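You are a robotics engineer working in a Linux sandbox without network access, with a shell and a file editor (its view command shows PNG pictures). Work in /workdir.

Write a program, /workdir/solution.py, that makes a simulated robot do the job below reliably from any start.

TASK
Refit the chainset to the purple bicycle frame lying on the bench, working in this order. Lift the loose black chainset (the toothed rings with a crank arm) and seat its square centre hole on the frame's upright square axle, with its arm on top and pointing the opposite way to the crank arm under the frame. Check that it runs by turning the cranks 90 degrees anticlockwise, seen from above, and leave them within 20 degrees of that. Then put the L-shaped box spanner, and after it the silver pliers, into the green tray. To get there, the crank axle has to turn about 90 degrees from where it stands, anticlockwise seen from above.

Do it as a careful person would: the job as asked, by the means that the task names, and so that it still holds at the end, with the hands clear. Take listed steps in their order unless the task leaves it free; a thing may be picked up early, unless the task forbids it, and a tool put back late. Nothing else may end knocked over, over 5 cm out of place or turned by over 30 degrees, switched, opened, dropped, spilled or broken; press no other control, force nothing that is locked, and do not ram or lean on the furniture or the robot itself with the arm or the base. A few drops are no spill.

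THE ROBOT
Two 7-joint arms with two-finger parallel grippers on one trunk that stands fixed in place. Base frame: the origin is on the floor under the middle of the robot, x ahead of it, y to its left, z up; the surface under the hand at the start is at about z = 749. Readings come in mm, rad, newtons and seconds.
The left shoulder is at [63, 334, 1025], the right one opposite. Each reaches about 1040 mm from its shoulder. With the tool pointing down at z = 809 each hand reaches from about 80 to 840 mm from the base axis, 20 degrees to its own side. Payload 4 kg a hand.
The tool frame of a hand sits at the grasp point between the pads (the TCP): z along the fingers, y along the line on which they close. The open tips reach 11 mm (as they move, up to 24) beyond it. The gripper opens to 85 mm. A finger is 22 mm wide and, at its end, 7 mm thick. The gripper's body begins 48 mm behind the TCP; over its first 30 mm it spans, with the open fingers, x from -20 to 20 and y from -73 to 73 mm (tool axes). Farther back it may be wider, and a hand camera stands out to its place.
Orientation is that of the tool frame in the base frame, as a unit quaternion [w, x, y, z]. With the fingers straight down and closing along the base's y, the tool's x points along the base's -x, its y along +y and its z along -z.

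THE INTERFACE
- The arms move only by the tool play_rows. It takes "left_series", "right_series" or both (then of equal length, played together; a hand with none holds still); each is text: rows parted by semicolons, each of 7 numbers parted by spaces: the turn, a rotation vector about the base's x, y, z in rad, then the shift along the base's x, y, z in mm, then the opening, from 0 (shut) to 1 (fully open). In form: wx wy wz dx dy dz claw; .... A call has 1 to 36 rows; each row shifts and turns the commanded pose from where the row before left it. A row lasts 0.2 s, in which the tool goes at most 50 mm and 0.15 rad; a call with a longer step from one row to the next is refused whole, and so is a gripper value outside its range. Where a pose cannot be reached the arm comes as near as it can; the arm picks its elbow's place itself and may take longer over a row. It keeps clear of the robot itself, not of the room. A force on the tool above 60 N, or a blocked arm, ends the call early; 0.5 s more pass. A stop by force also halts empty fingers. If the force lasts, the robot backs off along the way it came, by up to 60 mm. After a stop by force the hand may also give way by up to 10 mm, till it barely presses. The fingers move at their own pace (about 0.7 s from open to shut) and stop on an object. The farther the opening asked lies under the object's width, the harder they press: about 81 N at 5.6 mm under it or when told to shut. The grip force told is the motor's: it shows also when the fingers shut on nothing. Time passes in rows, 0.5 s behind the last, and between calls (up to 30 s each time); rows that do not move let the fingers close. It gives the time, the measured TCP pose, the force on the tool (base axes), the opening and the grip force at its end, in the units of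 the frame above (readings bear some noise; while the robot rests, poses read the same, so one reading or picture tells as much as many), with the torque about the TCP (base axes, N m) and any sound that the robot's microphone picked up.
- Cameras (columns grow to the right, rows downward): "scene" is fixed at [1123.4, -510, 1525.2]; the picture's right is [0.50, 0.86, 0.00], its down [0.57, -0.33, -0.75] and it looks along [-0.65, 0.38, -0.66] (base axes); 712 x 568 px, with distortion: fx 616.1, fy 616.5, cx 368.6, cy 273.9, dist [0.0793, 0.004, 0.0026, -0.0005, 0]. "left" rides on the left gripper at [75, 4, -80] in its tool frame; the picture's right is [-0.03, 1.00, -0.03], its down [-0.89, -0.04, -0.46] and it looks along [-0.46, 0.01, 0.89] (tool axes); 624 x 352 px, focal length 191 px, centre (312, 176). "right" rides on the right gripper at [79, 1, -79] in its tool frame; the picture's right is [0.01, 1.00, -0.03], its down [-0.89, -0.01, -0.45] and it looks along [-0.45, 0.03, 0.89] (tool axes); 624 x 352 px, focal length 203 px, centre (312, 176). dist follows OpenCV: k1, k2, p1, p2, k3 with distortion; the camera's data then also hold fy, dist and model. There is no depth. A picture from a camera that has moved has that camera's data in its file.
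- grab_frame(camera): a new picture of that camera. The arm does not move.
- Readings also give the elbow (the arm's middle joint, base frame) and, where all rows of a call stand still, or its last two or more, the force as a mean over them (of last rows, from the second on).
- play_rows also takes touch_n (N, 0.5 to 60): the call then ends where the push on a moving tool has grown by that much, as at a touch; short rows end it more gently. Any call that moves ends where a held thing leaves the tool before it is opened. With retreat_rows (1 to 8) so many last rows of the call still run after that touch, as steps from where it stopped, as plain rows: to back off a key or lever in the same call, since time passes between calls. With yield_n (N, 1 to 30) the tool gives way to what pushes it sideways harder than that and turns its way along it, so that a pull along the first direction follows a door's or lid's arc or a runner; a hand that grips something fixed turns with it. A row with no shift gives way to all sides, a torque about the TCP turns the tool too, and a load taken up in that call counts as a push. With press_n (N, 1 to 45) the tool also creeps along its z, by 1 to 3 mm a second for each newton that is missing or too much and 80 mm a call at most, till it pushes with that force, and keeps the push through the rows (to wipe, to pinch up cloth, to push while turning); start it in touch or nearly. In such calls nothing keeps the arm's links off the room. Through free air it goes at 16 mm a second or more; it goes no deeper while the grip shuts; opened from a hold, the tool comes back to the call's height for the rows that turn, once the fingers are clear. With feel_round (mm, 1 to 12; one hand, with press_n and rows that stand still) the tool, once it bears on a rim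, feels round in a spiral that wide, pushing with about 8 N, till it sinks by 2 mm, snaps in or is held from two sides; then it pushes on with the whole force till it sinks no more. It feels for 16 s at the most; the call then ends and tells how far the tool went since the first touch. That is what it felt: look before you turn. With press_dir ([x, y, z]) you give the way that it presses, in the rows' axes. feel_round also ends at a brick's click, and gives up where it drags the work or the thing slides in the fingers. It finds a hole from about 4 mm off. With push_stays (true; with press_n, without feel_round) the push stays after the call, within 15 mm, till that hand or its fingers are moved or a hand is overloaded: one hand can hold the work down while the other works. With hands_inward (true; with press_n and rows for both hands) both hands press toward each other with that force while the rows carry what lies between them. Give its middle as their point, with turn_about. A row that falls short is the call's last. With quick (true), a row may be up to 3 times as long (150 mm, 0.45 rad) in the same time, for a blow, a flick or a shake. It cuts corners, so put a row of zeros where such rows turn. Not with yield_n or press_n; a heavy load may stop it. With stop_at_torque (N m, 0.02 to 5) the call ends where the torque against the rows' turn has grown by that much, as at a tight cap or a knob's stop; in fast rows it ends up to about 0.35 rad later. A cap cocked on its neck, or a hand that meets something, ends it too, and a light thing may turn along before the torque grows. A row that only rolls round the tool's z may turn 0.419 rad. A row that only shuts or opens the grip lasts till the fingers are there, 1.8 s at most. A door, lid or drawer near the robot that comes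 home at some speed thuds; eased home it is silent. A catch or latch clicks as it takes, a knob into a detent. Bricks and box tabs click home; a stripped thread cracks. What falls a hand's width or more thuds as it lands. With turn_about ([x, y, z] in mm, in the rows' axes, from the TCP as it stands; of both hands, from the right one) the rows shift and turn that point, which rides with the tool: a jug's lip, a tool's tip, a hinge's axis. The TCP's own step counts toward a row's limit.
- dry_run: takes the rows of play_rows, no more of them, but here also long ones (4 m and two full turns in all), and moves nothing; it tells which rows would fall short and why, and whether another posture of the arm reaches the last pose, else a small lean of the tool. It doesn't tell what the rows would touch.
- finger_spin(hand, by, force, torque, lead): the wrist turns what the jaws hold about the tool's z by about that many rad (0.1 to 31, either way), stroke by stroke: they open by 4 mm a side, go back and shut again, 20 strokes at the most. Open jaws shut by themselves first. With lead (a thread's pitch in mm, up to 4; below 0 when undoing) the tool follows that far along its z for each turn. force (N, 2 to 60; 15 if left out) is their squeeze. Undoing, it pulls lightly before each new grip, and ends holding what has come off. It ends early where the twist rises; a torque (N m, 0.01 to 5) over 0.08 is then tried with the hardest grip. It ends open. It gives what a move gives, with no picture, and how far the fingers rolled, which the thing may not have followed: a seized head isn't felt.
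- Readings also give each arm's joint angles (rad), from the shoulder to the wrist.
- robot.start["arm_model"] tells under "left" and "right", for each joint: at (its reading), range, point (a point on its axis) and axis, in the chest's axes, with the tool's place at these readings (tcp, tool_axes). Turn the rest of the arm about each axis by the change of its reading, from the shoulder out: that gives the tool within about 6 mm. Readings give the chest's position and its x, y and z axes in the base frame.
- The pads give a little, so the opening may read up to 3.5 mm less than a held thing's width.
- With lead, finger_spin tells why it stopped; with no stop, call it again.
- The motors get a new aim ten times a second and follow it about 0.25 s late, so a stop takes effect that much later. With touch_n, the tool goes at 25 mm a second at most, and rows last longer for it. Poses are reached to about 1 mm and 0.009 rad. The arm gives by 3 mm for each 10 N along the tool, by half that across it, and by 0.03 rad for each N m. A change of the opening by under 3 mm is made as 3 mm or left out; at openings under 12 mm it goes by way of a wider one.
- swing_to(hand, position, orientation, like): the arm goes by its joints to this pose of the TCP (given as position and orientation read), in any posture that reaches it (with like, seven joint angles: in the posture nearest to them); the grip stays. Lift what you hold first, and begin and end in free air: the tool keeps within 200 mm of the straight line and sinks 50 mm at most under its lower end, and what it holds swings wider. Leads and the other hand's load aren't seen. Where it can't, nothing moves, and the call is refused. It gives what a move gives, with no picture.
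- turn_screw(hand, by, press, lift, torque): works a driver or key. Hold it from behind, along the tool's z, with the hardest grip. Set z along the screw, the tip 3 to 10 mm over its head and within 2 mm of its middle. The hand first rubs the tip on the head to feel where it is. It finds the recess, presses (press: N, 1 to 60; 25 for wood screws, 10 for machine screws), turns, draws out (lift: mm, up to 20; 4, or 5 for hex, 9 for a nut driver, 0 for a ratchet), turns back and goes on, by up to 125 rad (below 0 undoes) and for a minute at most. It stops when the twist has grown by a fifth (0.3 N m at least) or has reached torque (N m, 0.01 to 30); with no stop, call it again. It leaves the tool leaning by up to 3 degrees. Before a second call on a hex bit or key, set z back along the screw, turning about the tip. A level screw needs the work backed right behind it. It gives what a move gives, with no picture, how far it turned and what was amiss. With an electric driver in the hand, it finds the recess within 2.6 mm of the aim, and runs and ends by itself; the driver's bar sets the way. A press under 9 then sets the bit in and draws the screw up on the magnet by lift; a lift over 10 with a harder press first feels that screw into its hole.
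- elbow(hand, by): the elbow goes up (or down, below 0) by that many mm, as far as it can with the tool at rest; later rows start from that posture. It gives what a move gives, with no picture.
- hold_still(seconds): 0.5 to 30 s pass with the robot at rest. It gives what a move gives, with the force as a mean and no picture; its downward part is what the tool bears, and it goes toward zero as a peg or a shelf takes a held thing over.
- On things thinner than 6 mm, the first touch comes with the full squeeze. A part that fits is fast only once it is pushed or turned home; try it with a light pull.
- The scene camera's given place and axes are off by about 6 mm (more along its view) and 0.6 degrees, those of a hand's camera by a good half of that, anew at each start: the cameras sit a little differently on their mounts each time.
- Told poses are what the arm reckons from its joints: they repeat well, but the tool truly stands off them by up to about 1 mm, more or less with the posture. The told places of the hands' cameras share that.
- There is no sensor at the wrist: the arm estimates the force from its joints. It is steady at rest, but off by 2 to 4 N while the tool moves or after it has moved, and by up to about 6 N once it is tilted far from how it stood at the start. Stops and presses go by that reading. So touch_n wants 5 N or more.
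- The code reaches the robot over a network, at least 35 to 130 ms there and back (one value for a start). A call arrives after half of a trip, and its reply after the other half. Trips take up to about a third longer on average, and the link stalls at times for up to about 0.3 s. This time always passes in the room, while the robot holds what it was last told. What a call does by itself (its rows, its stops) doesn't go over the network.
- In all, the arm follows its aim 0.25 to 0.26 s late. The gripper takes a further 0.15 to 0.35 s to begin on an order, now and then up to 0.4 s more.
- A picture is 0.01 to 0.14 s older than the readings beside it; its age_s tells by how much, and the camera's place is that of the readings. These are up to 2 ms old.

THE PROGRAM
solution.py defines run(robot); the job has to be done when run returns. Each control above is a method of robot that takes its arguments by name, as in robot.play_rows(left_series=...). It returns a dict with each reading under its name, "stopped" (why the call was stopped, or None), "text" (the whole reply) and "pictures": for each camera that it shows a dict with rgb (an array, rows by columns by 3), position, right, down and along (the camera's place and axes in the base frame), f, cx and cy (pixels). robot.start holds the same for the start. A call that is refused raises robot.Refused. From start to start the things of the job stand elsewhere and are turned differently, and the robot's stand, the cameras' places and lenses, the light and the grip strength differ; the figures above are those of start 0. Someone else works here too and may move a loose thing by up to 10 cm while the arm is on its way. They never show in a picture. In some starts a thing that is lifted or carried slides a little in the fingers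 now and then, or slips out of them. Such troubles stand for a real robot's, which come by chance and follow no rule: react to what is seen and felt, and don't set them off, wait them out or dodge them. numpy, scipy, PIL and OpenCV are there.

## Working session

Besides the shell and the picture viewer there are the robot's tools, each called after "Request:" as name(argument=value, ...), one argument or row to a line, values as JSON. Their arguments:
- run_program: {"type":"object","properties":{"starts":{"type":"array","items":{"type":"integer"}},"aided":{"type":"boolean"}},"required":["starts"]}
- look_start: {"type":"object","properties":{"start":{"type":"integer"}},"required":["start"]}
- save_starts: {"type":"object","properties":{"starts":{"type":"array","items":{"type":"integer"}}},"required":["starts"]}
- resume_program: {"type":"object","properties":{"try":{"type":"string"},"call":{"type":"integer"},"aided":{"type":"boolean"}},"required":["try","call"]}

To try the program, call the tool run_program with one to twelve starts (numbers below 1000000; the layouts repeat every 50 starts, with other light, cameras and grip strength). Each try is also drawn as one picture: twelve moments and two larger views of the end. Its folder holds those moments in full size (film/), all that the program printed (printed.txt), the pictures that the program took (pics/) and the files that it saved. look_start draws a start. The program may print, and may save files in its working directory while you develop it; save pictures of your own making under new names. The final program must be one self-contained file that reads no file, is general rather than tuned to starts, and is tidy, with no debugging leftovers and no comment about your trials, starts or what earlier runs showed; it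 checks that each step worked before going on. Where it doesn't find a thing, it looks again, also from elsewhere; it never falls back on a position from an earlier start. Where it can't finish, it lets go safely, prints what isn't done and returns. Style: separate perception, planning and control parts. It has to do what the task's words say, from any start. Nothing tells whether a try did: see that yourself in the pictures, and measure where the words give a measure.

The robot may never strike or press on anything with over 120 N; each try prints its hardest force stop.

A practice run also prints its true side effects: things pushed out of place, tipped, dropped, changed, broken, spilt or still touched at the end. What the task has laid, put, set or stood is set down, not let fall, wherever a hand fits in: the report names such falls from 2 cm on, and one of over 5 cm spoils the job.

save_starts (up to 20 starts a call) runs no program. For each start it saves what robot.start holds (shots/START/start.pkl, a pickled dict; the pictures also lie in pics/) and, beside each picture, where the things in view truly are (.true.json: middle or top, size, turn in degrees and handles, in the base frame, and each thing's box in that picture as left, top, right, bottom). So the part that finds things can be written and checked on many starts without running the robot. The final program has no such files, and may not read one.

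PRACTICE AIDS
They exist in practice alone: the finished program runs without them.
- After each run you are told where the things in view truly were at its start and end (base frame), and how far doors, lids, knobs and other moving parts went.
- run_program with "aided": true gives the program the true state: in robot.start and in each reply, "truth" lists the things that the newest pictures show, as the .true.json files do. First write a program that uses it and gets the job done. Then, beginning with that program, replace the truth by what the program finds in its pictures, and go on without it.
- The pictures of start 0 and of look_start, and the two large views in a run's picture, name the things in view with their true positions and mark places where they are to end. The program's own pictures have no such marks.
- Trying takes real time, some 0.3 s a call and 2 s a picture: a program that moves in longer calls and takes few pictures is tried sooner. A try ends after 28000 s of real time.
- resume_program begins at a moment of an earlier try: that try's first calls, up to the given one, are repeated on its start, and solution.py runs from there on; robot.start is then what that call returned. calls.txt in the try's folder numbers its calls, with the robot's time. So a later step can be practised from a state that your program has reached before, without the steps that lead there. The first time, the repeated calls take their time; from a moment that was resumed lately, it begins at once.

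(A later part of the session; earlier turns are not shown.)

View /workdir/v/a.png

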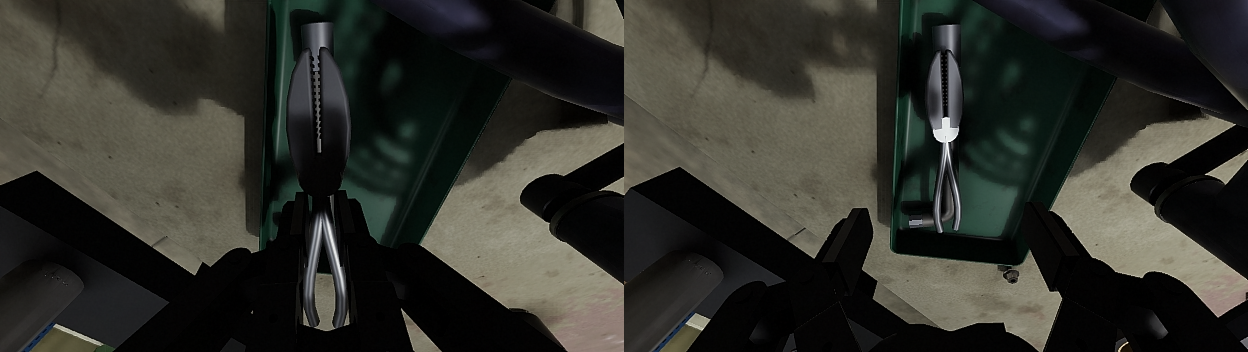

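```bash
cd /workdir; wc -l src/*.py; cat src/f_job.py
```

```text
   94 src/a_geometry.py
  242 src/b_shapes.py
  348 src/c_perception.py
  288 src/d_planning.py
  169 src/e_control.py
  453 src/f_job.py
   55 src/z_dev.py
 1649 total
# ======================================================================================
# The job
# ======================================================================================

TRIES = 12
QUARTER_TURN = 92.0
CARRY_LOW, CARRY_HIGH = 115.0, 290.0
HANDOVER_COST = 40.0
OVER_AXLE = 62.0
ENGAGED = HUB_DEPTH - 9.0


def station(side, x, y, z, heading, tilt):
    return side, Pose([x, y, z], tool_axes(heading, tilt))


# Where the hands wait, and the places from which they look for things.
REST = dict([station("left", 500, 560, 1150, 0, 0), station("right", 500, -560, 1150, 0, 0)])
REST_POSTURE = (-0.45, 0.45, 0.0, 1.0, 0.0, 1.7, 0.45)
FRAME_STATIONS = [station("left", 600, 240, 1130, -90, 27), station("left", 620, 100, 1120, -40, 27),
                  station("left", 620, 300, 1120, 0, 27)]
CHAINSET_STATIONS = [station("left", 570, -60, 1100, -75, 27), station("left", 560, 40, 1130, -20, 20),
                     station("right", 600, -300, 1120, 0, 20), station("right", 480, -250, 1120, 0, 0)]
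TRAY_STATIONS = [("left", REST["left"]), station("left", 540, 280, 1150, 0, 0),
                 station("left", 450, 200, 1150, -70, 0), station("left", 450, 450, 1150, 80, 0)]
TOOL_STATIONS = [("right", REST["right"]), station("left", 500, 150, 1120, 0, 0),
                 station("right", 450, -250, 1060, 0, 0), station("right", 620, -400, 1080, 0, 20),
                 station("right", 400, -600, 1060, -90, 0), station("right", 450, -100, 1080, 90, 0),
                 station("left", 420, 420, 1080, 90, 0), station("left", 620, 100, 1120, -20, 20)]


class Job:
    """The steps of the task, and what is known so far about where things are."""

    def __init__(self, robot):
        readings = dict(robot.start)
        self.hands = {side: Hand(robot, side, readings) for side in SHOULDERS}
        self.bench = BENCH_GUESS
        self.frame = self.seat = self.cranks = self.tray = None
        self.first_yaw = None
        self.found, self.stowed = {}, {}
        self.holds_blocked = Counter()
        self.tool_lifted = False

    # ---- Getting about

    def obstacles(self):
        parts = [np.empty((0, 4))]
        if self.frame:
            parts.append(placed(FRAME_BODY, self.frame))
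        if self.seat:
            parts.append(placed(LOWER_CRANK_BODY, (self.cranks or self.seat) @ HALF_TURN))
        if self.cranks:
            parts.append(placed(CHAINSET_BODY, self.cranks))
        return np.vstack(parts)

    def on_bench(self):
        """Points that are known to be on the bench."""
        return np.array([pose.at_height(self.bench).p for pose in (self.frame, self.tray, *self.found.values())])

    def route(self, side, start, goal, body, heights):
        route = plan_route(side, start, goal, body, self.obstacles(), self.bench + np.array(heights))
        if route is None:
            raise Setback("there is no clear way for the hand")
        return route

    def travel(self, hand, goal):
        """Take an empty hand to a pose round the obstacles, once the other one is out of its way."""
        for other in self.hands.values():
            if other is not hand and goal is not REST[hand.side]:
                self.travel(other, REST[other.side])
                self.straighten(other)
        if goal is not REST[hand.side] or not hand.pose.is_near(goal, 8, 3):
            heights = [CARRY_LOW, CARRY_HIGH] if hand.pose.is_near(goal, 150, 180) else [CARRY_HIGH]
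            hand.move(*self.route(hand.side, hand.pose, goal, HAND_BODY, heights))

    def search(self, name, stations, see, enough=0.0):
        """Look from one station after another until the thing is seen well enough."""
        def look_from(side, pose):
            self.travel(self.hands[side], pose)
            return see(self.hands[side].look())

        sighting = best_of(filter(None, itertools.starmap(look_from, stations)), enough)
        if not sighting:
            raise Setback(f"the {name} is nowhere to be seen")
        return sighting

    def put_back(self, hand):
        """Set the load down where it came from or, failing that, on whatever lies below."""
        above = hand.taken_from.shifted(40 * UP)
        try:
            hand.move(*[drawn_in(hand.side, pose.at_height(self.bench + CARRY_HIGH))
                        for pose in (hand.pose, above)], above, pace=25.0)
            hand.touch_down(hand.taken_from, 12)
        except Setback:
            if hand.is_holding:
                hand.touch_down(hand.pose.at_height(self.bench + 25), 12)

    def let_go(self):
        """Put back whatever is held, and lift the open hands clear."""
        for hand in self.hands.values():
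            with contextlib.suppress(Setback):
                hand.set_gap(hand.gap)
                if hand.is_holding and hand.taken_from:
                    self.put_back(hand)
            with contextlib.suppress(Setback):
                if hand.gap < FULLY_OPEN:
                    hand.release()
            with contextlib.suppress(Setback):
                self.straighten(hand)

    def straighten(self, hand):
        """Swing an arm that is contorted, or rests with its elbow inward, to its resting posture."""
        if hand.is_contorted or hand.pose.is_near(REST[hand.side], 8, 3) and abs(hand.reading("elbow")[1]) < 370:
            with contextlib.suppress(Setback):
                hand.rise(max(self.bench + CARRY_HIGH + 40 - hand.pose.p[2], 0.0))
            if hand.pose.p[2] > self.bench + CARRY_HIGH - 20:
                hand.swing(REST[hand.side], REST_POSTURE)

    def get_ready(self):
        for side in ("right", "left"):
            self.hands[side].unwind()
        self.hands["right"].swing(REST["right"], REST_POSTURE)

    def withdraw(self):
        for side, hand in self.hands.items():
            self.travel(hand, REST[side])

    # ---- The chainset

    def measure_axle(self, hand, axes):
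        """Find the axle with the hand held as it will be for seating, and true up the camera."""
        heading, views = bearing(axes[:, 0]), []
        for pose in axle_viewpoints(hand.side, Pose(self.frame.p, axes)):
            self.travel(hand, pose)
            views.append(hand.look())
        axle = see_axle(views, self.frame)
        if not axle:
            self.frame = None
            raise Setback("the axle is not where the frame was seen")

        # An error in the camera's place turns with the hand, while the axle stays put.
        first = refine(views[-1:], AXLE, axle.pose, (0, 1), (2, 1.5))
        self.move_seat(first @ HALF_TURN)
        for angle in (90, -90, 60, -60, 45, -45):
            if reaches(hand.side, turned_about(hand.pose, first.p, angle)):
                upright = drawn_in(hand.side, Pose(first.p + 80 * UP, tool_axes(heading + angle / 2, 25)))
                hand.move(upright, turned_about(hand.pose, first.p, angle))
                second = locate([hand.look()], AXLE, first, (20, 20), 0.7, [0], (0, 1), 1)
                _note("second", angle, second)
                if credible(second, 0.45):
                    shift = np.linalg.pinv(about_z(-angle) - np.eye(3)) @ (second.pose.p - first.p)
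                    hand.true_up(shift)
                    self.move_seat(second.pose.shifted(shift) @ HALF_TURN)
                hand.move(upright)
                break
        if self.first_yaw is None:
            self.first_yaw = self.seat.yaw

    def move_seat(self, seat):
        self.seat, self.frame = seat, Pose(seat.p, self.frame.R)
        self.bench = seat.p[2] - AXLE_HEIGHT

    def choose_hub_grip(self, poses, carried):
        choice = plan_hub_grip(poses, placed(FRAME_BODY, self.frame), carried)
        if choice is None:
            raise Setback("the chainset is out of reach")
        return self.hands[choice[0]], choice[1]

    def sight_hub(self, hand, grip, chainset):
        """Take a last look from just above the hub."""
        self.travel(hand, chainset.shifted(45 * UP) @ grip)
        seen = see_chainset_closely(hand.look(), CHAINSET_SEATED if self.cranks else CHAINSET_NEAR, chainset)
        if not seen or not seen.pose.is_near(chainset, 35, 20) or not reaches(hand.side, seen.pose @ grip):
            raise Setback("the chainset is no longer where it was seen")
        return seen.pose

    def grasp_hub(self, hand, grip, chainset):
        hand.move(chainset.shifted(30 * UP) @ grip)
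        hand.grasp(chainset @ grip, HUB_WIDTH + 17, (HUB_WIDTH - 3, HUB_WIDTH + 3), HUB_GRIP_LIFT)

    def grasp_on_axle(self, poses):
        """Take hold of the chainset where it sits on the axle, whose place trues up the camera."""
        hand, grip = self.choose_hub_grip(poses, carried=False)
        chainset = self.sight_hub(hand, grip, self.cranks)
        if not hand.camera_error.any():
            hand.true_up(self.seat.p - chainset.p)
            chainset = Pose(self.seat.p, chainset.R)
        self.move_seat(Pose(chainset.p, self.seat.R).at_height(self.seat.p[2]))
        self.cranks = Pose(self.seat.p, about_z(chainset.yaw))
        self.grasp_hub(hand, grip, self.cranks.at_height(chainset.p[2]))
        return hand, grip

    def held_chainset(self, hand, grip, model):
        """Where the chainset in the hand is, by the camera."""
        seen = hand.is_holding and see_chainset_closely(hand.look(), model, hand.pose @ grip.inverse())
        if not seen:
            raise Setback("the chainset is no longer in the fingers as it was taken")
        return seen.pose

    def is_on_axle(self, chainset, proud, aside=6.0):
        offset = chainset.p - self.seat.p
        return np.hypot(*offset[:2]) < aside and -aside < offset[2] < proud and chainset.slope < 6

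    def lift_chainset(self, chainset):
        """Measure the axle, then take the chainset by its hub and lift it higher than that."""
        seat = self.seat or self.frame @ Pose([0, 0, 0], about_z(88))
        hand, grip = self.choose_hub_grip([chainset, seat], carried=True)
        self.measure_axle(hand, (seat @ grip).R)
        if not self.seat.is_near(seat, 60, 12):
            raise Setback("the axle stands so that the chainset needs another grip")
        chainset = self.sight_hub(hand, grip, chainset)
        self.grasp_hub(hand, grip, chainset)
        hand.taken_from = hand.pose

        # The height that the fingers have felt is truer than the one that the camera gave.
        rise = (hand.pose.p - (chainset @ grip).p) * UP
        hand.true_up(rise)
        self.move_seat(self.seat.shifted(rise))

        lifted = hand.pose.shifted(40 * UP)
        clear = lifted.shifted(plan_sidestep(chainset.shifted(40 * UP), placed(FRAME_BODY, self.frame)))
        height = max((self.seat.shifted(OVER_AXLE * UP) @ grip).p[2], clear.p[2])
        hand.move(hand.pose.shifted(10 * UP), lifted, clear, drawn_in(hand.side, clear.at_height(height)), pace=25.0)
        return hand, grip

    def bring_over_axle(self, hand, grip):
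        """Carry the chainset across, higher if it is tipping in the jaws; returns the grip as it is now."""
        chainset = self.held_chainset(hand, grip, CHAINSET_NEAR)
        grip = chainset.inverse() @ hand.pose
        above = self.seat.shifted((OVER_AXLE + 50 * ramp(chainset.slope, 2, 8)) * UP)
        hand.move(*[drawn_in(hand.side, pose @ grip) for pose in (chainset.at_height(above.p[2]), above)], pace=25.0)
        return self.held_chainset(hand, grip, CHAINSET_NEAR).inverse() @ hand.pose

    def lower_onto_axle(self, hand, grip):
        """Line the hole up with the axle by eye and slide it down; returns the grip as it is now."""
        for attempt in range(3):
            for height in (52, 40):
                hand.move(self.seat.shifted(height * UP) @ grip, pace=12.0)
                grip = self.held_chainset(hand, grip, CHAINSET_NEAR).inverse() @ hand.pose
            hand.follow(interpolate(hand.side, [hand.pose, self.seat.shifted(36 * UP) @ grip], 12.0))
            hand.touch_down(self.seat.shifted(2 * UP) @ grip, 8, beyond=8)
            if attempt and not self.is_on_axle(hand.pose @ grip.inverse(), ENGAGED):
                hand.press_down(15, 2, feel_round=4)
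            if self.is_on_axle(hand.pose @ grip.inverse(), ENGAGED):
                self.cranks, hand.taken_from = self.seat, None
                return grip
            lifted = hand.pose.at_height((self.seat.shifted(52 * UP) @ grip).p[2])
            if hand.follow(interpolate(hand.side, [hand.pose, lifted], 4.0), touch_n=32):
                hand.taken_from = None
                raise Setback("the chainset is caught on the axle")
        raise Setback("the chainset does not go down onto the axle")

    def press_home(self, hand, grip):
        for _ in range(2):
            hand.press_down(44, 3)
            hand.press_down(6, 2)
            if "snap" in hand.sounds:
                break
        chainset = self.held_chainset(hand, grip, CHAINSET_SEATED)
        _note("seated", hand.sounds, chainset.p - self.seat.p)
        if not self.is_on_axle(chainset, 4):
            raise Setback("the chainset is not home on the axle")
        self.cranks = Pose(self.seat.p, about_z(chainset.yaw))
        hand.set_gap(HUB_WIDTH + 16)
        if "snap" not in hand.sounds and not hand.resists_pull():
            raise Setback("the chainset is still loose on the axle")
        hand.release()

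    def fit_chainset(self):
        self.frame = self.frame or self.search("frame", FRAME_STATIONS, see_frame).pose
        chainset = self.search("chainset", CHAINSET_STATIONS, lambda view: see_chainset(view, self.bench), 0.75).pose
        if self.seat and self.is_on_axle(chainset, HUB_DEPTH, aside=20):
            self.cranks = Pose(self.seat.p, about_z(chainset.yaw))
            self.press_home(*self.grasp_on_axle([self.cranks]))
        else:
            self.cranks = None
            self.found.setdefault("chainset", chainset)
            hand, grip = self.lift_chainset(chainset)
            grip = self.bring_over_axle(hand, grip)
            self.press_home(hand, self.lower_onto_axle(hand, grip))

    def turn_cranks(self):
        def arc(pose):
            angle = wrap(self.first_yaw + QUARTER_TURN - self.cranks.yaw)
            return [turned_about(pose, self.seat.p, part * angle) for part in np.linspace(0, 1, 25)]

        hand, _ = self.grasp_on_axle(arc(self.cranks)[::8])
        start = hand.pose
        hand.follow(arc(start))
        self.cranks = turned_about(self.cranks, self.seat.p, wrap(hand.pose.yaw - start.yaw))
        hand.release()
        seen = see_chainset_closely(hand.look(), CHAINSET_SEATED, self.cranks)
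        if not seen or not self.is_on_axle(seen.pose, 8, aside=20):
            raise Setback("the chainset is not seen on the axle after the turn")
        self.cranks = Pose(self.seat.p, about_z(seen.pose.yaw))
        _note("turned", wrap(self.cranks.yaw - self.first_yaw), seen.pose.p - self.seat.p)
        if abs(wrap(self.cranks.yaw - self.first_yaw - QUARTER_TURN)) > 8:
            raise Setback("the cranks did not follow the hand all the way")

    # ---- The tools

    def find_tray(self):
        """Find the tray, and measure its place from nearly straight above."""
        def see(view):
            return see_tray(view.behind(self.obstacles(), 8), self.bench)

        x, y, _ = (self.tray or self.search("tray", TRAY_STATIONS, see).pose).p
        above = station("left", np.clip(x, 420, 540), np.clip(y + 60, 0, 560), 1130, 0, 0)
        self.tray = self.search("tray", [above, *TRAY_STATIONS], see).pose

    def picks(self, tool, sighting):
        """The ways to take a tool, leaning only if need be, and elsewhere along it after a blocked grasp."""
        holds = [hold for hold in np.roll(tool.holds, -self.holds_blocked[tool.name])
                 if not lies_in(self.tray, sighting)
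                 or has_finger_room(self.tray, sighting.pose, hold, self.stowed.values())]
        ways = (possible_picks(hold, sighting.pose, self.obstacles(), tilt) for tilt in (0, 15) for hold in holds)
        return next(filter(None, ways), [])

    def neighbours(self, tool):
        """Where the other tool lies in the tray or, if it isn't there yet, where it may go."""
        other = SILVER_PLIERS if tool is BOX_SPANNER else BOX_SPANNER
        if other.name in self.stowed:
            return [(0.0, placed(self.stowed[other.name], self.tray))]
        return places_to_keep_free(other, self.tray, self.obstacles())

    def plan_transfer(self, tool, sighting, load):
        """Choose the hand, the grip and the place; no place means that the other hand takes over."""
        picks = self.picks(tool, sighting)
        if not picks:
            raise Setback(f"no hand can get at the {tool.name}")
        obstacles, neighbours, options = self.obstacles(), self.neighbours(tool), []
        for side, grip in itertools.product(SHOULDERS, tool_grips(picks[0][2].p[0])):
            cost, place = plan_tray_place(side, load, sighting.pose.yaw, grip, self.tray, obstacles, neighbours)
            options += [(cost + pick_cost, side, grip, place) for pick_cost, picker, pick in picks
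                        if picker == side and pick.is_near(grip, 1, 1)]
            options += [(cost + pick_cost + HANDOVER_COST, picker, pick, None)
                        for pick_cost, picker, pick in picks if picker != side]
        if not cheapest_first(options):
            raise Setback("no hand can get into the tray")
        return cheapest_first(options)[0][1:]

    def plan_handover(self, load, hand, grip):
        """Look for a bare patch of bench that both hands reach."""
        on_bench = self.on_bench()
        middle = on_bench[1:].mean(axis=0)
        self.travel(hand, drawn_in(hand.side, Pose(middle + [15, 0, 330], tool_axes(0))))
        clutter = see_clutter(hand.look(), middle)
        place = plan_handover_place(hand.side, grip, load, on_bench, clutter, self.obstacles())
        if place is None:
            raise Setback("there is no bare place that both hands reach")
        return place

    def grasp_tool(self, tool, sighting, hand, grip):
        width = max(width_at(model, grip.p[0]) for model in (sighting.shape, tool.shapes[0]))
        hand.move(sighting.pose.shifted(45 * UP) @ grip)
        try:
            hand.grasp(sighting.pose @ grip, min(width + 26, FULLY_OPEN), (6, width + 17), 3.5)
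        except Obstructed:
            self.holds_blocked[tool.name] += 1
            raise
        hand.taken_from, self.tool_lifted = hand.pose, True

    def take_tool(self, tool, sighting, hand, grip):
        """Take a last look from above the tool, follow it if it has been moved, and grasp it."""
        for height in (60, 120, 75):
            if not reaches_down_to(hand.side, sighting.pose @ grip):
                break
            above = drawn_in(hand.side, sighting.pose.shifted(height * UP) @ grip)
            self.travel(hand, tool_viewpoint(hand.side, above, self.obstacles()))
            seen = see_tool_closely(hand.look(scale=0.5), tool, sighting.pose)
            if seen and seen.pose.is_near(sighting.pose, 25, 12):
                self.grasp_tool(tool, seen, hand, grip)
                return
            sighting = seen or sighting
        raise Setback(f"the {tool.name} is no longer where it was seen")

    def carry(self, hand, sighting, goal, body):
        by_tray = beyond_rim(self.tray, sighting).min() < EDGE_MARGIN
        lift = plan_lift(hand.side, hand.pose, self.frame.R[:, 0], self.on_bench(), by_tray)
        hand.move(*lift, *self.route(hand.side, lift[-1], goal, body, [CARRY_LOW, CARRY_HIGH]), pace=30.0)

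    def lay_down(self, hand, grip, place):
        hand.move(place.shifted(55 * UP) @ grip, pace=20.0)
        touched = hand.touch_down(place @ grip, 8)
        if not touched or hand.pose.p[2] > (place @ grip).p[2] + TRAY_HEIGHT - 8:
            raise Setback("the tool did not come down where it should")
        self.tool_lifted = False
        hand.release()

    def transfer(self, tool, sighting):
        """Move a tool into the tray, or to where the other hand can; returns how it lies there."""
        load = tool_body(tool.squeezed or sighting.shape)
        side, grip, place = self.plan_transfer(tool, sighting, load)
        hand, into_tray = self.hands[side], place is not None
        place = place or self.plan_handover(load, hand, grip)
        self.take_tool(on_green(tool) if lies_in(self.tray, sighting) else tool, sighting, hand, grip)
        self.carry(hand, sighting, place.shifted(HOVER * UP) @ grip, loaded_hand(load, grip))
        if into_tray:
            tray = see_tray_closely(hand.look(), self.tray)
            if not tray or not tray.pose.is_near(self.tray, 20, 6):
                raise Setback("the tray is no longer where it was seen")
            place, self.tray = tray.pose @ self.tray.inverse() @ place, tray.pose
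        self.lay_down(hand, grip, place)
        return see_tool_closely(hand.look(scale=0.5), on_green(tool) if into_tray else tool, place)

    def stow(self, tool):
        """Get a tool into the tray. One that fell in is taken up and set down, if the fingers fit."""
        def see(view):
            view = view.behind(np.vstack([self.obstacles(), *[placed(body, self.tray)
                                                              for body in self.stowed.values()]]), 9)
            seen = see_tool(view, tool, self.bench)
            if seen and not lies_in(self.tray, seen) and self.picks(tool, seen):
                return seen
            return see_tool_in_tray(view, tool, self.tray)

        self.find_tray()
        sighting = None
        for _ in range(4):
            sighting = sighting or self.search(tool.name, TOOL_STATIONS, see)
            fell, self.tool_lifted = self.tool_lifted, False
            if lies_in(self.tray, sighting) and not (fell and self.picks(tool, sighting)):
                self.stowed[tool.name] = placed(tool_body(sighting.shape), self.tray.inverse() @ sighting.pose)
                return
            self.found.setdefault(tool.name, sighting.pose)
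            sighting = self.transfer(tool, sighting)
        raise Setback(f"the {tool.name} does not stay in the tray")

    # ---- The whole

    def carry_out(self, step):
        for _ in range(TRIES):
            try:
                step()
                return True
            except Setback as setback:
                print(f"Setback: {setback}")
                self.let_go()
        return False


def run(robot):
    job = Job(robot)
    steps = [("getting the arms ready", job.get_ready),
             ("seating the chainset", job.fit_chainset),
             ("turning the cranks", job.turn_cranks),
             ("putting the box spanner into the tray", lambda: job.stow(BOX_SPANNER)),
             ("putting the pliers into the tray", lambda: job.stow(SILVER_PLIERS))]
    while steps and job.carry_out(steps[0][1]):
        print(f"Done: {steps.pop(0)[0]}")
    for name, _ in steps:
        print(f"NOT done: {name}")
    job.carry_out(job.withdraw)
```

```bash
cd /workdir; cat src/a_geometry.py src/e_control.py src/z_dev.py; cat mk.sh
```

```text
"""Refit a chainset to a bicycle frame, give the cranks a quarter turn and put two tools away.

The parts of this file: geometry, shapes, perception, planning, control and the job itself.
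Lengths are in mm and angles in degrees, in the robot's base frame unless said otherwise.
"""
import contextlib
import copy
import itertools
from collections import Counter, namedtuple

import cv2
import numpy as np
from scipy.ndimage import map_coordinates
from scipy.spatial import ConvexHull
from scipy.spatial.distance import cdist
from scipy.spatial.transform import Rotation

# ======================================================================================
# Geometry
# ======================================================================================

UP = np.array([0.0, 0.0, 1.0])


def wrap(angle):
    return (angle + 180.0) % 360.0 - 180.0


def direction(angle):
    return np.array([np.cos(np.radians(angle)), np.sin(np.radians(angle)), 0.0])


def bearing(vector):
    return float(np.degrees(np.arctan2(vector[1], vector[0])))


def rotation(vector):
    """The matrix of a rotation vector given in rad."""
    return Rotation.from_rotvec(vector).as_matrix()


def about_z(angle):
    c, s, _ = direction(angle)
    return np.array([[c, -s, 0.0], [s, c, 0.0], [0.0, 0.0, 1.0]])


def tool_axes(heading, tilt=0.0):
    """Fingers down with the camera's side toward `heading`, leaning that way by `tilt`."""
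    c, s, _ = direction(tilt)
    return about_z(heading) @ np.array([[c, 0.0, s], [0.0, -1.0, 0.0], [s, 0.0, -c]])


class Pose:
    """A place and a set of axes."""

    def __init__(self, position, axes=None):
        self.p = np.array(position, float)
        self.R = np.eye(3) if axes is None else axes

    def __matmul__(self, other):
        return Pose(self.p + self.R @ other.p, self.R @ other.R)

    def inverse(self):
        return Pose(-self.R.T @ self.p, self.R.T)

    def apply(self, points):
        return np.asarray(points, float) @ self.R.T + self.p

    def shifted(self, shift):
        return Pose(self.p + shift, self.R)

    def at_height(self, z):
        return Pose([self.p[0], self.p[1], z], self.R)

    def turn_to(self, other):
        """The rotation vector, in rad, that takes these axes to the other's."""
        return Rotation.from_matrix(other.R @ self.R.T).as_rotvec()

    def is_near(self, other, distance, angle):
        return (np.linalg.norm(other.p - self.p) <= distance
                and np.degrees(np.linalg.norm(self.turn_to(other))) <= angle)

    @property
    def yaw(self):
        return bearing(self.R[:, 0])

    @property
    def slope(self):
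        return float(np.degrees(np.arccos(np.clip(abs(self.R[2, 2]), 0.0, 1.0))))


HALF_TURN = Pose([0.0, 0.0, 0.0], about_z(180))


# ======================================================================================
# Control
# ======================================================================================

FULLY_OPEN = 85.0
ROWS_PER_CALL = 36
STILL = np.zeros(6)


class Setback(Exception):
    """A step did not work out; it may on another try."""


class Obstructed(Setback):
    """The fingers came down on something beside the thing that they were to take."""


class Hand:
    """One arm with its gripper and camera. Both hands share the dict of latest readings."""

    def __init__(self, robot, side, readings):
        self.robot, self.side, self.readings = robot, side, readings
        self.gap = FULLY_OPEN
        self.camera_error = np.zeros(3)
        self.taken_from = None
        self.sounds = ""

    def reading(self, name):
        return self.readings[f"{self.side}_{name}"]

    @property
    def pose(self):
        w, x, y, z = self.reading("orientation")
        return Pose(self.reading("position"), Rotation.from_quat([x, y, z, w]).as_matrix())

    @property
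    def opening(self):
        return self.reading("opening")

    @property
    def is_holding(self):
        return self.gap == 0 and self.opening > 4

    @property
    def is_pushed(self):
        x, y, z = self.reading("contact_force")
        return np.linalg.norm([x, y, max(z, 0.0)]) > 15

    @property
    def is_contorted(self):
        """Whether the wrist is bent backward, or a joint has rolled nearly to its end."""
        joints = np.degrees(self.reading("joint angles"))
        return joints[5] < 0 or (np.abs(joints[2::2]) > (110, 130, 170)).any()

    def look(self, scale=1.0):
        picture = self.robot.grab_frame(camera=self.side)["pictures"][self.side]
        view = View(picture, self.pose.R @ self.camera_error, scale)
        view.hide([self.pose.apply(block) for block in gripper_blocks(self.opening)])
        return view

    def true_up(self, shift):
        """Take it that what the camera sees from here truly lies this much farther on."""
        self.camera_error += self.pose.R.T @ shift

    def play(self, steps, **options):
        """Play steps of (turn, shift); returns why they were stopped, if they were."""
        rows = [" ".join(f"{value:.5f}" for value in (*step, self.gap / FULLY_OPEN)) for step in steps]
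        for first in range(0, len(rows), ROWS_PER_CALL):
            series = {f"{self.side}_series": "; ".join(rows[first:first + ROWS_PER_CALL])}
            try:
                reply = self.robot.play_rows(**series, **options)
            except self.robot.Refused as refusal:
                raise Setback(f"a move was refused: {refusal}") from refusal
            self.readings.update(reply)
            self.sounds += str(reply.get("heard", ""))
            if reply["stopped"]:
                return reply["stopped"]
        return None

    def follow(self, poses, **options):
        steps = [np.r_[a.turn_to(b), b.p - a.p] for a, b in zip(poses, poses[1:])]
        return self.play(steps + [STILL], **options)

    def move(self, *waypoints, pace=45.0):
        """Go through free air, and make sure of arriving."""
        for _ in range(3):
            stop = self.follow(interpolate(self.side, [self.pose, *waypoints], pace))
            if stop:
                raise Setback(f"the {self.side} arm stopped: {stop}")
            if self.is_pushed:
                raise Setback(f"the {self.side} arm has met something")
            waypoints = waypoints[-1:]
            if self.pose.is_near(waypoints[0], 3.5, 1.5) or not self.pose.is_near(waypoints[0], 80, 40):
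                break
        if not self.pose.is_near(waypoints[0], 8, 3):
            raise Setback(f"the {self.side} arm fell short of its goal")

    def swing(self, goal, posture):
        """Go to a pose and leave the arm in a posture like the given one."""
        try:
            x, y, z, w = Rotation.from_matrix(goal.R).as_quat().tolist()
            self.readings.update(self.robot.swing_to(hand=self.side, position=goal.p.tolist(),
                                                     orientation=[w, x, y, z], like=list(posture)))
        except self.robot.Refused:
            pass
        if not self.pose.is_near(goal, 8, 3):
            self.move(goal)

    def unwind(self):
        """Roll the wrist to the middle of its range."""
        roll = self.reading("joint angles")[6] * (-1 if self.side == "left" else 1)
        count = int(abs(roll) / 0.35) + 1
        self.play([np.r_[self.pose.R[:, 2] * roll / count, 0, 0, 0]] * count)

    def rise(self, height, pace=30.0):
        self.move(drawn_in(self.side, self.pose.shifted(height * UP)), pace=pace)

    def touch_down(self, expected, force, beyond=30.0):
        """Go down, slowly near the expected pose, until something is felt; False if nothing is."""
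        for threshold in (force, force + 4):
            slow_from = expected.at_height(min(self.pose.p[2], expected.p[2] + 9))
            poses = (interpolate(self.side, [self.pose, slow_from], 4.5)
                     + interpolate(self.side, [slow_from, expected.shifted(-beyond * UP)], 2.0)[1:])
            was_holding = self.is_holding
            if not self.follow(poses, touch_n=threshold):
                return False
            if was_holding and not self.is_holding:
                raise Setback("the load left the fingers on the way down")
            if self.pose.p[2] < expected.p[2] + 8:
                break
        return True

    def press_down(self, force, seconds, **options):
        self.play([STILL] * round(5 * seconds), press_n=force, press_dir=[0, 0, -1], **options)

    def resists_pull(self):
        """Whether what is between the fingers stays down under a light pull."""
        self.set_gap(0)
        start, pull = self.pose, np.array([np.r_[0, 0, 0, 1.5 * UP]] * 7 + [STILL] * 2)
        self.play(pull)
        risen = self.pose.p[2] - start.p[2]
        self.play(-pull)
        return risen < 3

    def set_gap(self, gap):
        self.gap = gap
        self.play([STILL] * 2)

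    def grasp(self, expected, gap, widths, lift):
        """Feel for the surface beside a thing with the open fingers, lift off it and shut them."""
        self.set_gap(gap)
        if not self.touch_down(expected.shifted(-lift * UP), 6):
            raise Setback("the fingers felt nothing where the thing was seen")
        if self.pose.p[2] > expected.p[2] + 18:
            raise Obstructed("the fingers met something on the way down")
        self.play([np.r_[0, 0, 0, lift * UP]])
        self.set_gap(0)
        if not widths[0] <= self.opening <= widths[1]:
            raise Setback(f"the fingers shut to {self.opening:.0f} mm, which does not fit the thing")

    def release(self):
        """Open just enough, and draw the fingers up and away."""
        self.taken_from = None
        if self.gap == 0:
            self.set_gap(min(self.opening + 16, FULLY_OPEN))
        self.rise(HOVER)
        self.set_gap(FULLY_OPEN)




# ---------------------------------------------------------------- development wrapper
import pickle as _pk, time as _tm, traceback as _tb, builtins as _bi
_LOG=[];_REC=[];_ARGS=[]
def _fmt(v):
    if isinstance(v,Sighting): return '%s s=%.2f'%(_fmt(v.pose),v.score)
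    if isinstance(v,Pose): return '(%.1f %.1f %.1f y%.1f t%.1f)'%(*v.p,v.yaw,v.slope)
    if isinstance(v,(tuple,list)): return '['+' '.join(_fmt(x) for x in v)+']'
    if isinstance(v,float): return '%.2f'%v
    return str(v)[:40].replace('\n',' ')
def print(*a):
    _LOG.append('PRINT '+' '.join(map(str,a)));_bi.print(*a)
def _note(*a): _LOG.append('NOTE '+' '.join(map(_fmt,a)))
class _Spy:
    def __init__(s,r): s.r=r;s.start=r.start;s.Refused=r.Refused;s.n=0;s.keep('start',{},r.start)
    def keep(s,name,k,r):
        d=dict(r);d['pictures']={c:{a:b for a,b in p.items() if a!='rgb'} for c,p in r.get('pictures',{}).items()}
        _REC.append((s.n,name,k,d))
    def __getattr__(s,name):
        def f(**k):
            s.n+=1
            try: r=getattr(s.r,name)(**k)
            except s.r.Refused as e:
                _LOG.append(f'{s.n} {name} REFUSED {e}');_REC.append((s.n,name,k,str(e)));raise
            s.keep(name,k,r)
            h=k.get('hand') or ('left' if 'left_series' in k else 'right' if 'right_series' in k else None)
            if h and h+'_position' in r:
                w,x,y,z=r[h+'_orientation'];P=Pose(r[h+'_position'],Rotation.from_quat([x,y,z,w]).as_matrix())
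                o={a:b for a,b in k.items() if a in('touch_n','press_n','feel_round')}
                _LOG.append('%d t%.0f %s %s n%d %s %s op%.1f F%s q%s %s %s'%(s.n,r['time_s'],name[:5],h[0],k.get(h+'_series','').count(';')+1,o or '',_fmt(P),r[h+'_opening'],r[h+'_contact_force'],np.degrees(r[h+'_joint angles']).round().astype(int).tolist(),(r['stopped'] or '')[:45],r.get('heard','')))
            else: _LOG.append(f'{s.n} {name} {k}')
            return r
        return f
def _trace(name):
    g=globals()[name]
    def f(*a,**k):
        t=_tm.process_time();r=g(*a,**k);_ARGS.append((len(_REC)-1,name,[(x.p,x.R) if isinstance(x,Pose) else x.name if isinstance(x,Tool) else list(x.parts) if isinstance(x,Shape) else x if isinstance(x,float) else None for x in a]));_LOG.append('    %s -> %s  %.1fs'%(name,_fmt(r),_tm.process_time()-t));return r
    globals()[name]=f
for _n in [n for n in list(globals()) if n.startswith('see_')]+['plan_hub_grip','plan_tray_place','plan_handover_place']: _trace(_n)
_cred=credible
def credible(s,l):
    if s.score<l:_LOG.append('    rejected '+_fmt(s))
    return _cred(s,l)
_look=Hand.look
def _lk(s,*a,**k):
    v=_look(s,*a,**k);_REC[-1][2]['err']=(s.pose.R@s.camera_error).tolist();return v
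Hand.look=_lk
_run=run
def run(robot):
    np.set_printoptions(precision=1,suppress=True)
    spy=_Spy(robot)
    try: _run(spy)
    except Exception: print(_tb.format_exc())
    open('log.txt','w').write('\n'.join(_LOG)+'\n');_pk.dump(_REC,open('rec.pkl','wb'));_pk.dump(_ARGS,open('args.pkl','wb'))
#!/bin/bash
cd /workdir
python - "$1" <<'P'
import glob,sys
parts=[open(f).read().strip('\n') for f in sorted(glob.glob('src/[a-f]_*.py'))]
s='\n\n\n'.join(parts)+'\n'
if sys.argv[1]!='final': s+=open('src/z_dev.py').read()
open('solution.py','w').write(s)
P
python -c "import solution" && wc -l solution.py
```

```bash
cd /workdir; cat src/d_planning.py
```

```text
# ======================================================================================
# Planning
# ======================================================================================

SHOULDERS = {"left": np.array([60.0, 330.0, 1025.0]), "right": np.array([60.0, -330.0, 1025.0])}
UPPER_ARM, FOREARM, HAND_LENGTH = 420.0, 315.0, 310.0
WRIST_NEAREST, WRIST_FARTHEST = 275.0, 720.0
TWIST_LIMIT, BEND_LIMIT = 150.0, 115.0
LEAST_CLEARANCE, ROUTE_CLEARANCE, AMPLE_CLEARANCE = 10.0, 26.0, 35.0
EDGE_MARGIN = 65.0
HOVER = 90.0
HUB_GRIP_LIFT = 2.0
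TOOL_GRIP_HEIGHT = 25.4


def wrist_offset(side, pose):
    return pose.p - HAND_LENGTH * pose.R[:, 2] - SHOULDERS[side]


def wrist_twist(side, pose):
    return wrap(pose.yaw - bearing(wrist_offset(side, pose)))


def elbow_offset(side, pose):
    """About where the elbow is, from the shoulder, if it stands as high as it can."""
    wrist = wrist_offset(side, pose)
    span = np.linalg.norm(wrist)
    spread = np.arccos(min((UPPER_ARM ** 2 + span ** 2 - FOREARM ** 2) / (2 * UPPER_ARM * span), 1.0))
    pitch = np.arcsin(wrist[2] / span) + spread
    return UPPER_ARM * (np.cos(pitch) * direction(bearing(wrist)) + np.sin(pitch) * UP)


def wrist_bend(side, pose):
    forearm = wrist_offset(side, pose) - elbow_offset(side, pose)
    return np.degrees(np.arccos(np.clip(forearm @ pose.R[:, 2] / FOREARM, -1.0, 1.0)))


def reaches(side, *poses):
    return all(WRIST_NEAREST <= np.linalg.norm(wrist_offset(side, pose)) <= WRIST_FARTHEST
               and abs(wrist_twist(side, pose)) <= TWIST_LIMIT and wrist_bend(side, pose) <= BEND_LIMIT
               for pose in poses)


def reaches_down_to(side, pose):
    return reaches(side, pose, pose.shifted(HOVER * UP))


def drawn_in(side, pose):
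    """The pose, moved level toward the shoulder as far as it takes to reach it."""
    offset = wrist_offset(side, pose)
    excess = np.hypot(*offset[:2]) - np.sqrt(WRIST_FARTHEST ** 2 - offset[2] ** 2)
    return pose.shifted(-max(excess, 0.0) * direction(bearing(offset)))


def interpolate(side, waypoints, pace):
    """Poses at most `pace` apart through the waypoints, turning the way that the wrist can."""
    poses = [waypoints[0]]
    for start, goal in zip(waypoints, waypoints[1:]):
        swing = wrap(bearing(wrist_offset(side, goal)) - bearing(wrist_offset(side, start)))
        turn = swing + wrist_twist(side, goal) - wrist_twist(side, start)
        lean = Rotation.from_matrix(about_z(-turn) @ goal.R @ start.R.T).as_rotvec()
        angle = abs(np.radians(turn)) + np.linalg.norm(lean)
        count = int(np.ceil(max(np.linalg.norm(goal.p - start.p) / pace, angle / 0.14)))
        poses += [Pose(start.p + t * (goal.p - start.p), about_z(t * turn) @ rotation(t * lean) @ start.R)
                  for t in np.linspace(0, 1, count + 1)[1:]]
    return poses


def clearance(body, pose, obstacles, rise=0.0):
    """The least gap between two sets of spheres, as the body moves up from the pose by `rise`."""
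    centres = pose.apply(body[:, :3])
    above = obstacles[:, 2] - centres[:, 2:]
    distances = np.hypot(cdist(centres[:, :2], obstacles[:, :2]), above - np.clip(above, 0.0, rise))
    return np.min(distances - obstacles[:, 3] - body[:, 3:], initial=np.inf)


def plan_gap(spheres, others):
    """The least gap between two sets of spheres, seen from above."""
    return (cdist(spheres[:, :2], others[:, :2]) - others[:, 3] - spheres[:, 3:]).min()


def crossings(side, rise, fall, tightest):
    """Level ways between two poses: the straight one, then those that swerve ever more toward the robot."""
    yield [rise, fall]
    for swerve, like, aside in itertools.product(range(0, 161, 20), (rise, tightest, fall), (0, 40, -40)):
        via = Pose(tightest.p + [-swerve, aside, 0], like.R)
        if reaches(side, via):
            yield [rise, via, fall]


def plan_route(side, start, goal, body, obstacles, heights):
    """Waypoints up, across and down, at the first of the heights at which there is room."""
    ends = [(end, clearance(body, end, obstacles)) for end in (start, goal)]

    def spare_room(pose, wanted=ROUTE_CLEARANCE):
        near_ends = [room - 4 + 0.2 * np.hypot(*(pose.p - end.p)[:2]) for end, room in ends]
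        return clearance(body, pose, obstacles) - min(wanted, *near_ends)

    narrow = []
    for height in heights:
        height = max(height, start.p[2], goal.p[2])
        rise, fall = (drawn_in(side, pose.at_height(height)) for pose in (start, goal))
        for crossing in crossings(side, rise, fall, min(interpolate(side, [rise, fall], 20), key=spare_room)):
            poses = interpolate(side, [start, *crossing, goal], 20)
            lack = -min(map(spare_room, poses))
            if lack <= 0:
                return [*crossing, goal]
            if all(spare_room(pose, LEAST_CLEARANCE) >= 0 for pose in poses):
                narrow.append((lack, [*crossing, goal]))
    return next((route for _, route in cheapest_first(narrow)), None)


def plan_lift(side, start, inward, on_bench, hemmed_in):
    """Waypoints that take a tool up and away from the bench's edge, which may be by the outermost known point."""
    step = max((on_bench @ inward).min() + EDGE_MARGIN - start.p @ inward, 0.0)
    raised = start.shifted((TRAY_HEIGHT + 15) * UP)
    return [raised if hemmed_in else start.shifted(12 * UP), drawn_in(side, raised.shifted(step * inward))]


def turned_about(pose, centre, angle):
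    return Pose(centre + about_z(angle) @ (pose.p - centre), about_z(angle) @ pose.R)


def leverage(side, pose):
    """How far elbow, wrist and TCP together stand out from the shoulder, whose load goes with it."""
    wrist = wrist_offset(side, pose)
    return (elbow_offset(side, pose) + wrist + pose.p - SHOULDERS[side]) @ direction(bearing(wrist))


def axle_viewpoints(side, on_axle):
    """Three places from which a hand, turned as given, sees the axle: behind, beside and above it."""
    def viewpoint(*offset):
        return drawn_in(side, on_axle.shifted(about_z(on_axle.yaw) @ offset))

    back = next((back for back in (130, 100, 70) if reaches(side, viewpoint(-back, 0, 100))), 40)
    return [viewpoint(-back, 0, 60), viewpoint(-40, -40, 60), viewpoint(0, 0, 50)]


def hub_grip(heading, tilt):
    """The hand in the chainset's frame, leaning, with the pads' corners on the sides of the hub."""
    axes = tool_axes(heading, tilt)
    corner = axes @ [-11.0, 0.0, fingertip_reach(HUB_WIDTH)]
    return Pose(-corner - (RING_FACE_DEPTH - HUB_GRIP_LIFT) * UP, axes)


def plan_hub_grip(chainset_poses, obstacles, carried):
    """The hand and grip that best hold the chainset in all these poses, or None.

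    For carrying, the hand leans low: that spares the shoulder and limits how far the load can tip.
    """
    options = []
    for side, way, skew, tilt in itertools.product(SHOULDERS, (0, 180), range(-30, 31, 5), range(18, 47, 4)):
        grip = hub_grip(way + skew, tilt)
        poses = [pose @ grip for pose in chainset_poses]
        if not reaches(side, *poses, *[pose.shifted(60 * UP) for pose in poses]):
            continue
        if max(pose.slope for pose in poses) > 65:
            continue
        strain = max(leverage(side, pose) for pose in poses) if carried else 0.0
        room = min(clearance(HAND_BODY[len(FINGERTIPS):], pose.shifted(25 * UP), obstacles, 40) for pose in poses)
        options.append((strain + 2 * abs(tilt - 34) + 0.5 * abs(skew) + crowding(room), side, grip))
    return next((option[1:] for option in cheapest_first(options)), None)


def plan_sidestep(chainset, obstacles):
    """The shortest level step after which nothing is in the way above the chainset."""
    steps = [length * direction(way) for length in range(0, 121, 20) for way in range(0, 360, 30)]
    return max(steps, key=lambda step: min(clearance(CHAINSET_BODY, chainset.shifted(step), obstacles, AXLE_HEIGHT),
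                                           LEAST_CLEARANCE))


def tool_grips(hold, tilt=0.0):
    """The hand in a tool's frame, with the fingertips just off the bench, either way round."""
    return [Pose([hold, 0, TOOL_GRIP_HEIGHT], tool_axes(heading, tilt)) for heading in (0, 180)]


def tool_viewpoint(side, above, obstacles):
    """A little ahead of a pose above a tool, if there is room, since the camera looks backward."""
    ahead = above.shifted(22 * direction(above.yaw))
    return ahead if reaches(side, ahead) and clearance(HAND_BODY, ahead, obstacles, HOVER) > ROUTE_CLEARANCE else above


def loaded_hand(load, grip):
    return np.vstack([HAND_BODY, placed(load, grip.inverse())])


def footprint(load, grip):
    return np.vstack([load, placed(FINGERTIPS, grip)])


def cheapest_first(options):
    return sorted((option for option in options if option[0] < np.inf), key=lambda option: option[0])


def crowding(room):
    return max(AMPLE_CLEARANCE - room, 0.0) ** 2 / 5 if room >= LEAST_CLEARANCE else np.inf


def tray_places(side, load, grip, tray, obstacles):
    """The cost and pose of each place in the tray where this hand can lay what it holds."""
    obstacles = obstacles[(np.abs(tray.inverse().apply(obstacles[:, :3])[:, :2]) < TRAY_HALF + 90).all(axis=1)]
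    body, places = loaded_hand(load, grip), []
    for yaw in (0, 180, 12, -12, 168, -168, 25, -25, 155, -155):
        turned = placed(footprint(load, grip), Pose([0, 0, 0], about_z(yaw)))
        low = (turned[:, 3:] - turned[:, :2]).max(axis=0) - TRAY_HALF + TRAY_WALL
        high = TRAY_HALF - TRAY_WALL - (turned[:, 3:] + turned[:, :2]).max(axis=0)
        for spot in itertools.product(range(-96, 97, 12), range(-45, 46, 5)):
            margin = min(*(spot - low), *(high - spot))
            if margin < 8:
                continue
            place = tray @ Pose([*spot, TRAY_FLOOR], about_z(yaw))
            if reaches_down_to(side, place @ grip):
                cost = (2 * max(16 - margin, 0) + 0.1 * abs(spot[0]) + 0.3 * abs(wrap(2 * yaw))
                        + crowding(clearance(body, place @ grip, obstacles, HOVER)))
                places.append((cost, place))
    return cheapest_first(places)


def plan_tray_place(side, load, yaw, grip, tray, obstacles, neighbours):
    """The cost and pose of the best place, beside the other tool, for a load that now lies at this yaw.

    `neighbours` lists the cost and the spheres of each place where the other lies or may be laid.
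    """
    best = (np.inf, None)
    places = cheapest_first((cost + 0.06 * abs(wrap(place.yaw - yaw)), place)
                            for cost, place in tray_places(side, load, grip, tray, obstacles))
    for own_cost, place in places:
        tool, tips = placed(load, place), placed(FINGERTIPS, place @ grip)
        for other_cost, other in neighbours:
            if own_cost + other_cost >= best[0]:
                break
            cost = (own_cost + other_cost + 5 * np.clip(10 - plan_gap(tool, other), 0, 12)
                    + 10 * max(4 - plan_gap(tips, other), 0))
            best = (cost, place) if cost < best[0] else best
    return best


def places_to_keep_free(tool, tray, obstacles):
    """Where a tool may be laid later, in the form that plan_tray_place takes as neighbours."""
    load = tool_body(tool.shapes[0])
    places = cheapest_first(place for side, grip in itertools.product(SHOULDERS, tool_grips(tool.holds[0]))
                            for place in tray_places(side, load, grip, tray, obstacles))
    return [(cost, placed(load, place)) for cost, place in places[:400]]


def possible_picks(hold, pose, obstacles, tilt=0.0):
    """The cost, hand and grip of each way to take a tool where it lies."""
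    picks = []
    for side, grip in itertools.product(SHOULDERS, tool_grips(hold, tilt)):
        if reaches_down_to(side, pose @ grip):
            cost = crowding(clearance(HAND_BODY, pose @ grip, obstacles, HOVER))
            picks.append((cost + 0.03 * abs(wrist_twist(side, pose @ grip)), side, grip))
    return cheapest_first(picks)


def plan_handover_place(side, grip, load, on_bench, clutter, obstacles):
    """The roomiest place that both hands reach, well inside the points known to be on the bench."""
    borders, options = ConvexHull(on_bench[:, :2], qhull_options="QJ").equations, []
    for x, y in itertools.product(range(260, 720, 20), range(-360, 361, 20)):
        margin = -(borders @ [x, y, 1]).max()
        for yaw in range(0, 360, 30) if margin > 0 else ():
            place = Pose([x, y, on_bench[0, 2]], about_z(yaw))
            if reaches_down_to(side, place @ grip):
                gap = plan_gap(placed(footprint(load, grip), place), clutter)
                if gap > LEAST_CLEARANCE:
                    options.append((max(130 - gap, 0) ** 2 + 4 * max(50 - margin, 0) ** 2, place))
    for _, place in cheapest_first(options):
        if (any(other != side and cost < 5 for cost, other, _ in possible_picks(grip.p[0], place, obstacles))
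                and clearance(loaded_hand(load, grip), place @ grip, obstacles, HOVER) > AMPLE_CLEARANCE):
            return place
    return None


def beyond_rim(tray, sighting):
    """How far each point of a tool's outline lies outside the tray, seen from above."""
    points = (tray.inverse() @ sighting.pose).apply(outline_points(sighting.shape))
    return (np.abs(points[:, :2]) - TRAY_HALF).max(axis=1)


def lies_in(tray, sighting):
    return beyond_rim(tray, sighting).max() < 2


def has_finger_room(tray, pose, hold, others):
    """Whether the fingers, taking a tool in the tray, keep clear of its walls and of the others in it."""
    sweep = placed(balls(FINGERTIPS), tray.inverse() @ pose @ tool_grips(hold)[0])
    return ((np.abs(sweep[:, :2]) + sweep[:, 3:] < TRAY_HALF - TRAY_WALL).all()
            and all(plan_gap(sweep, other) > -4 for other in others))
```

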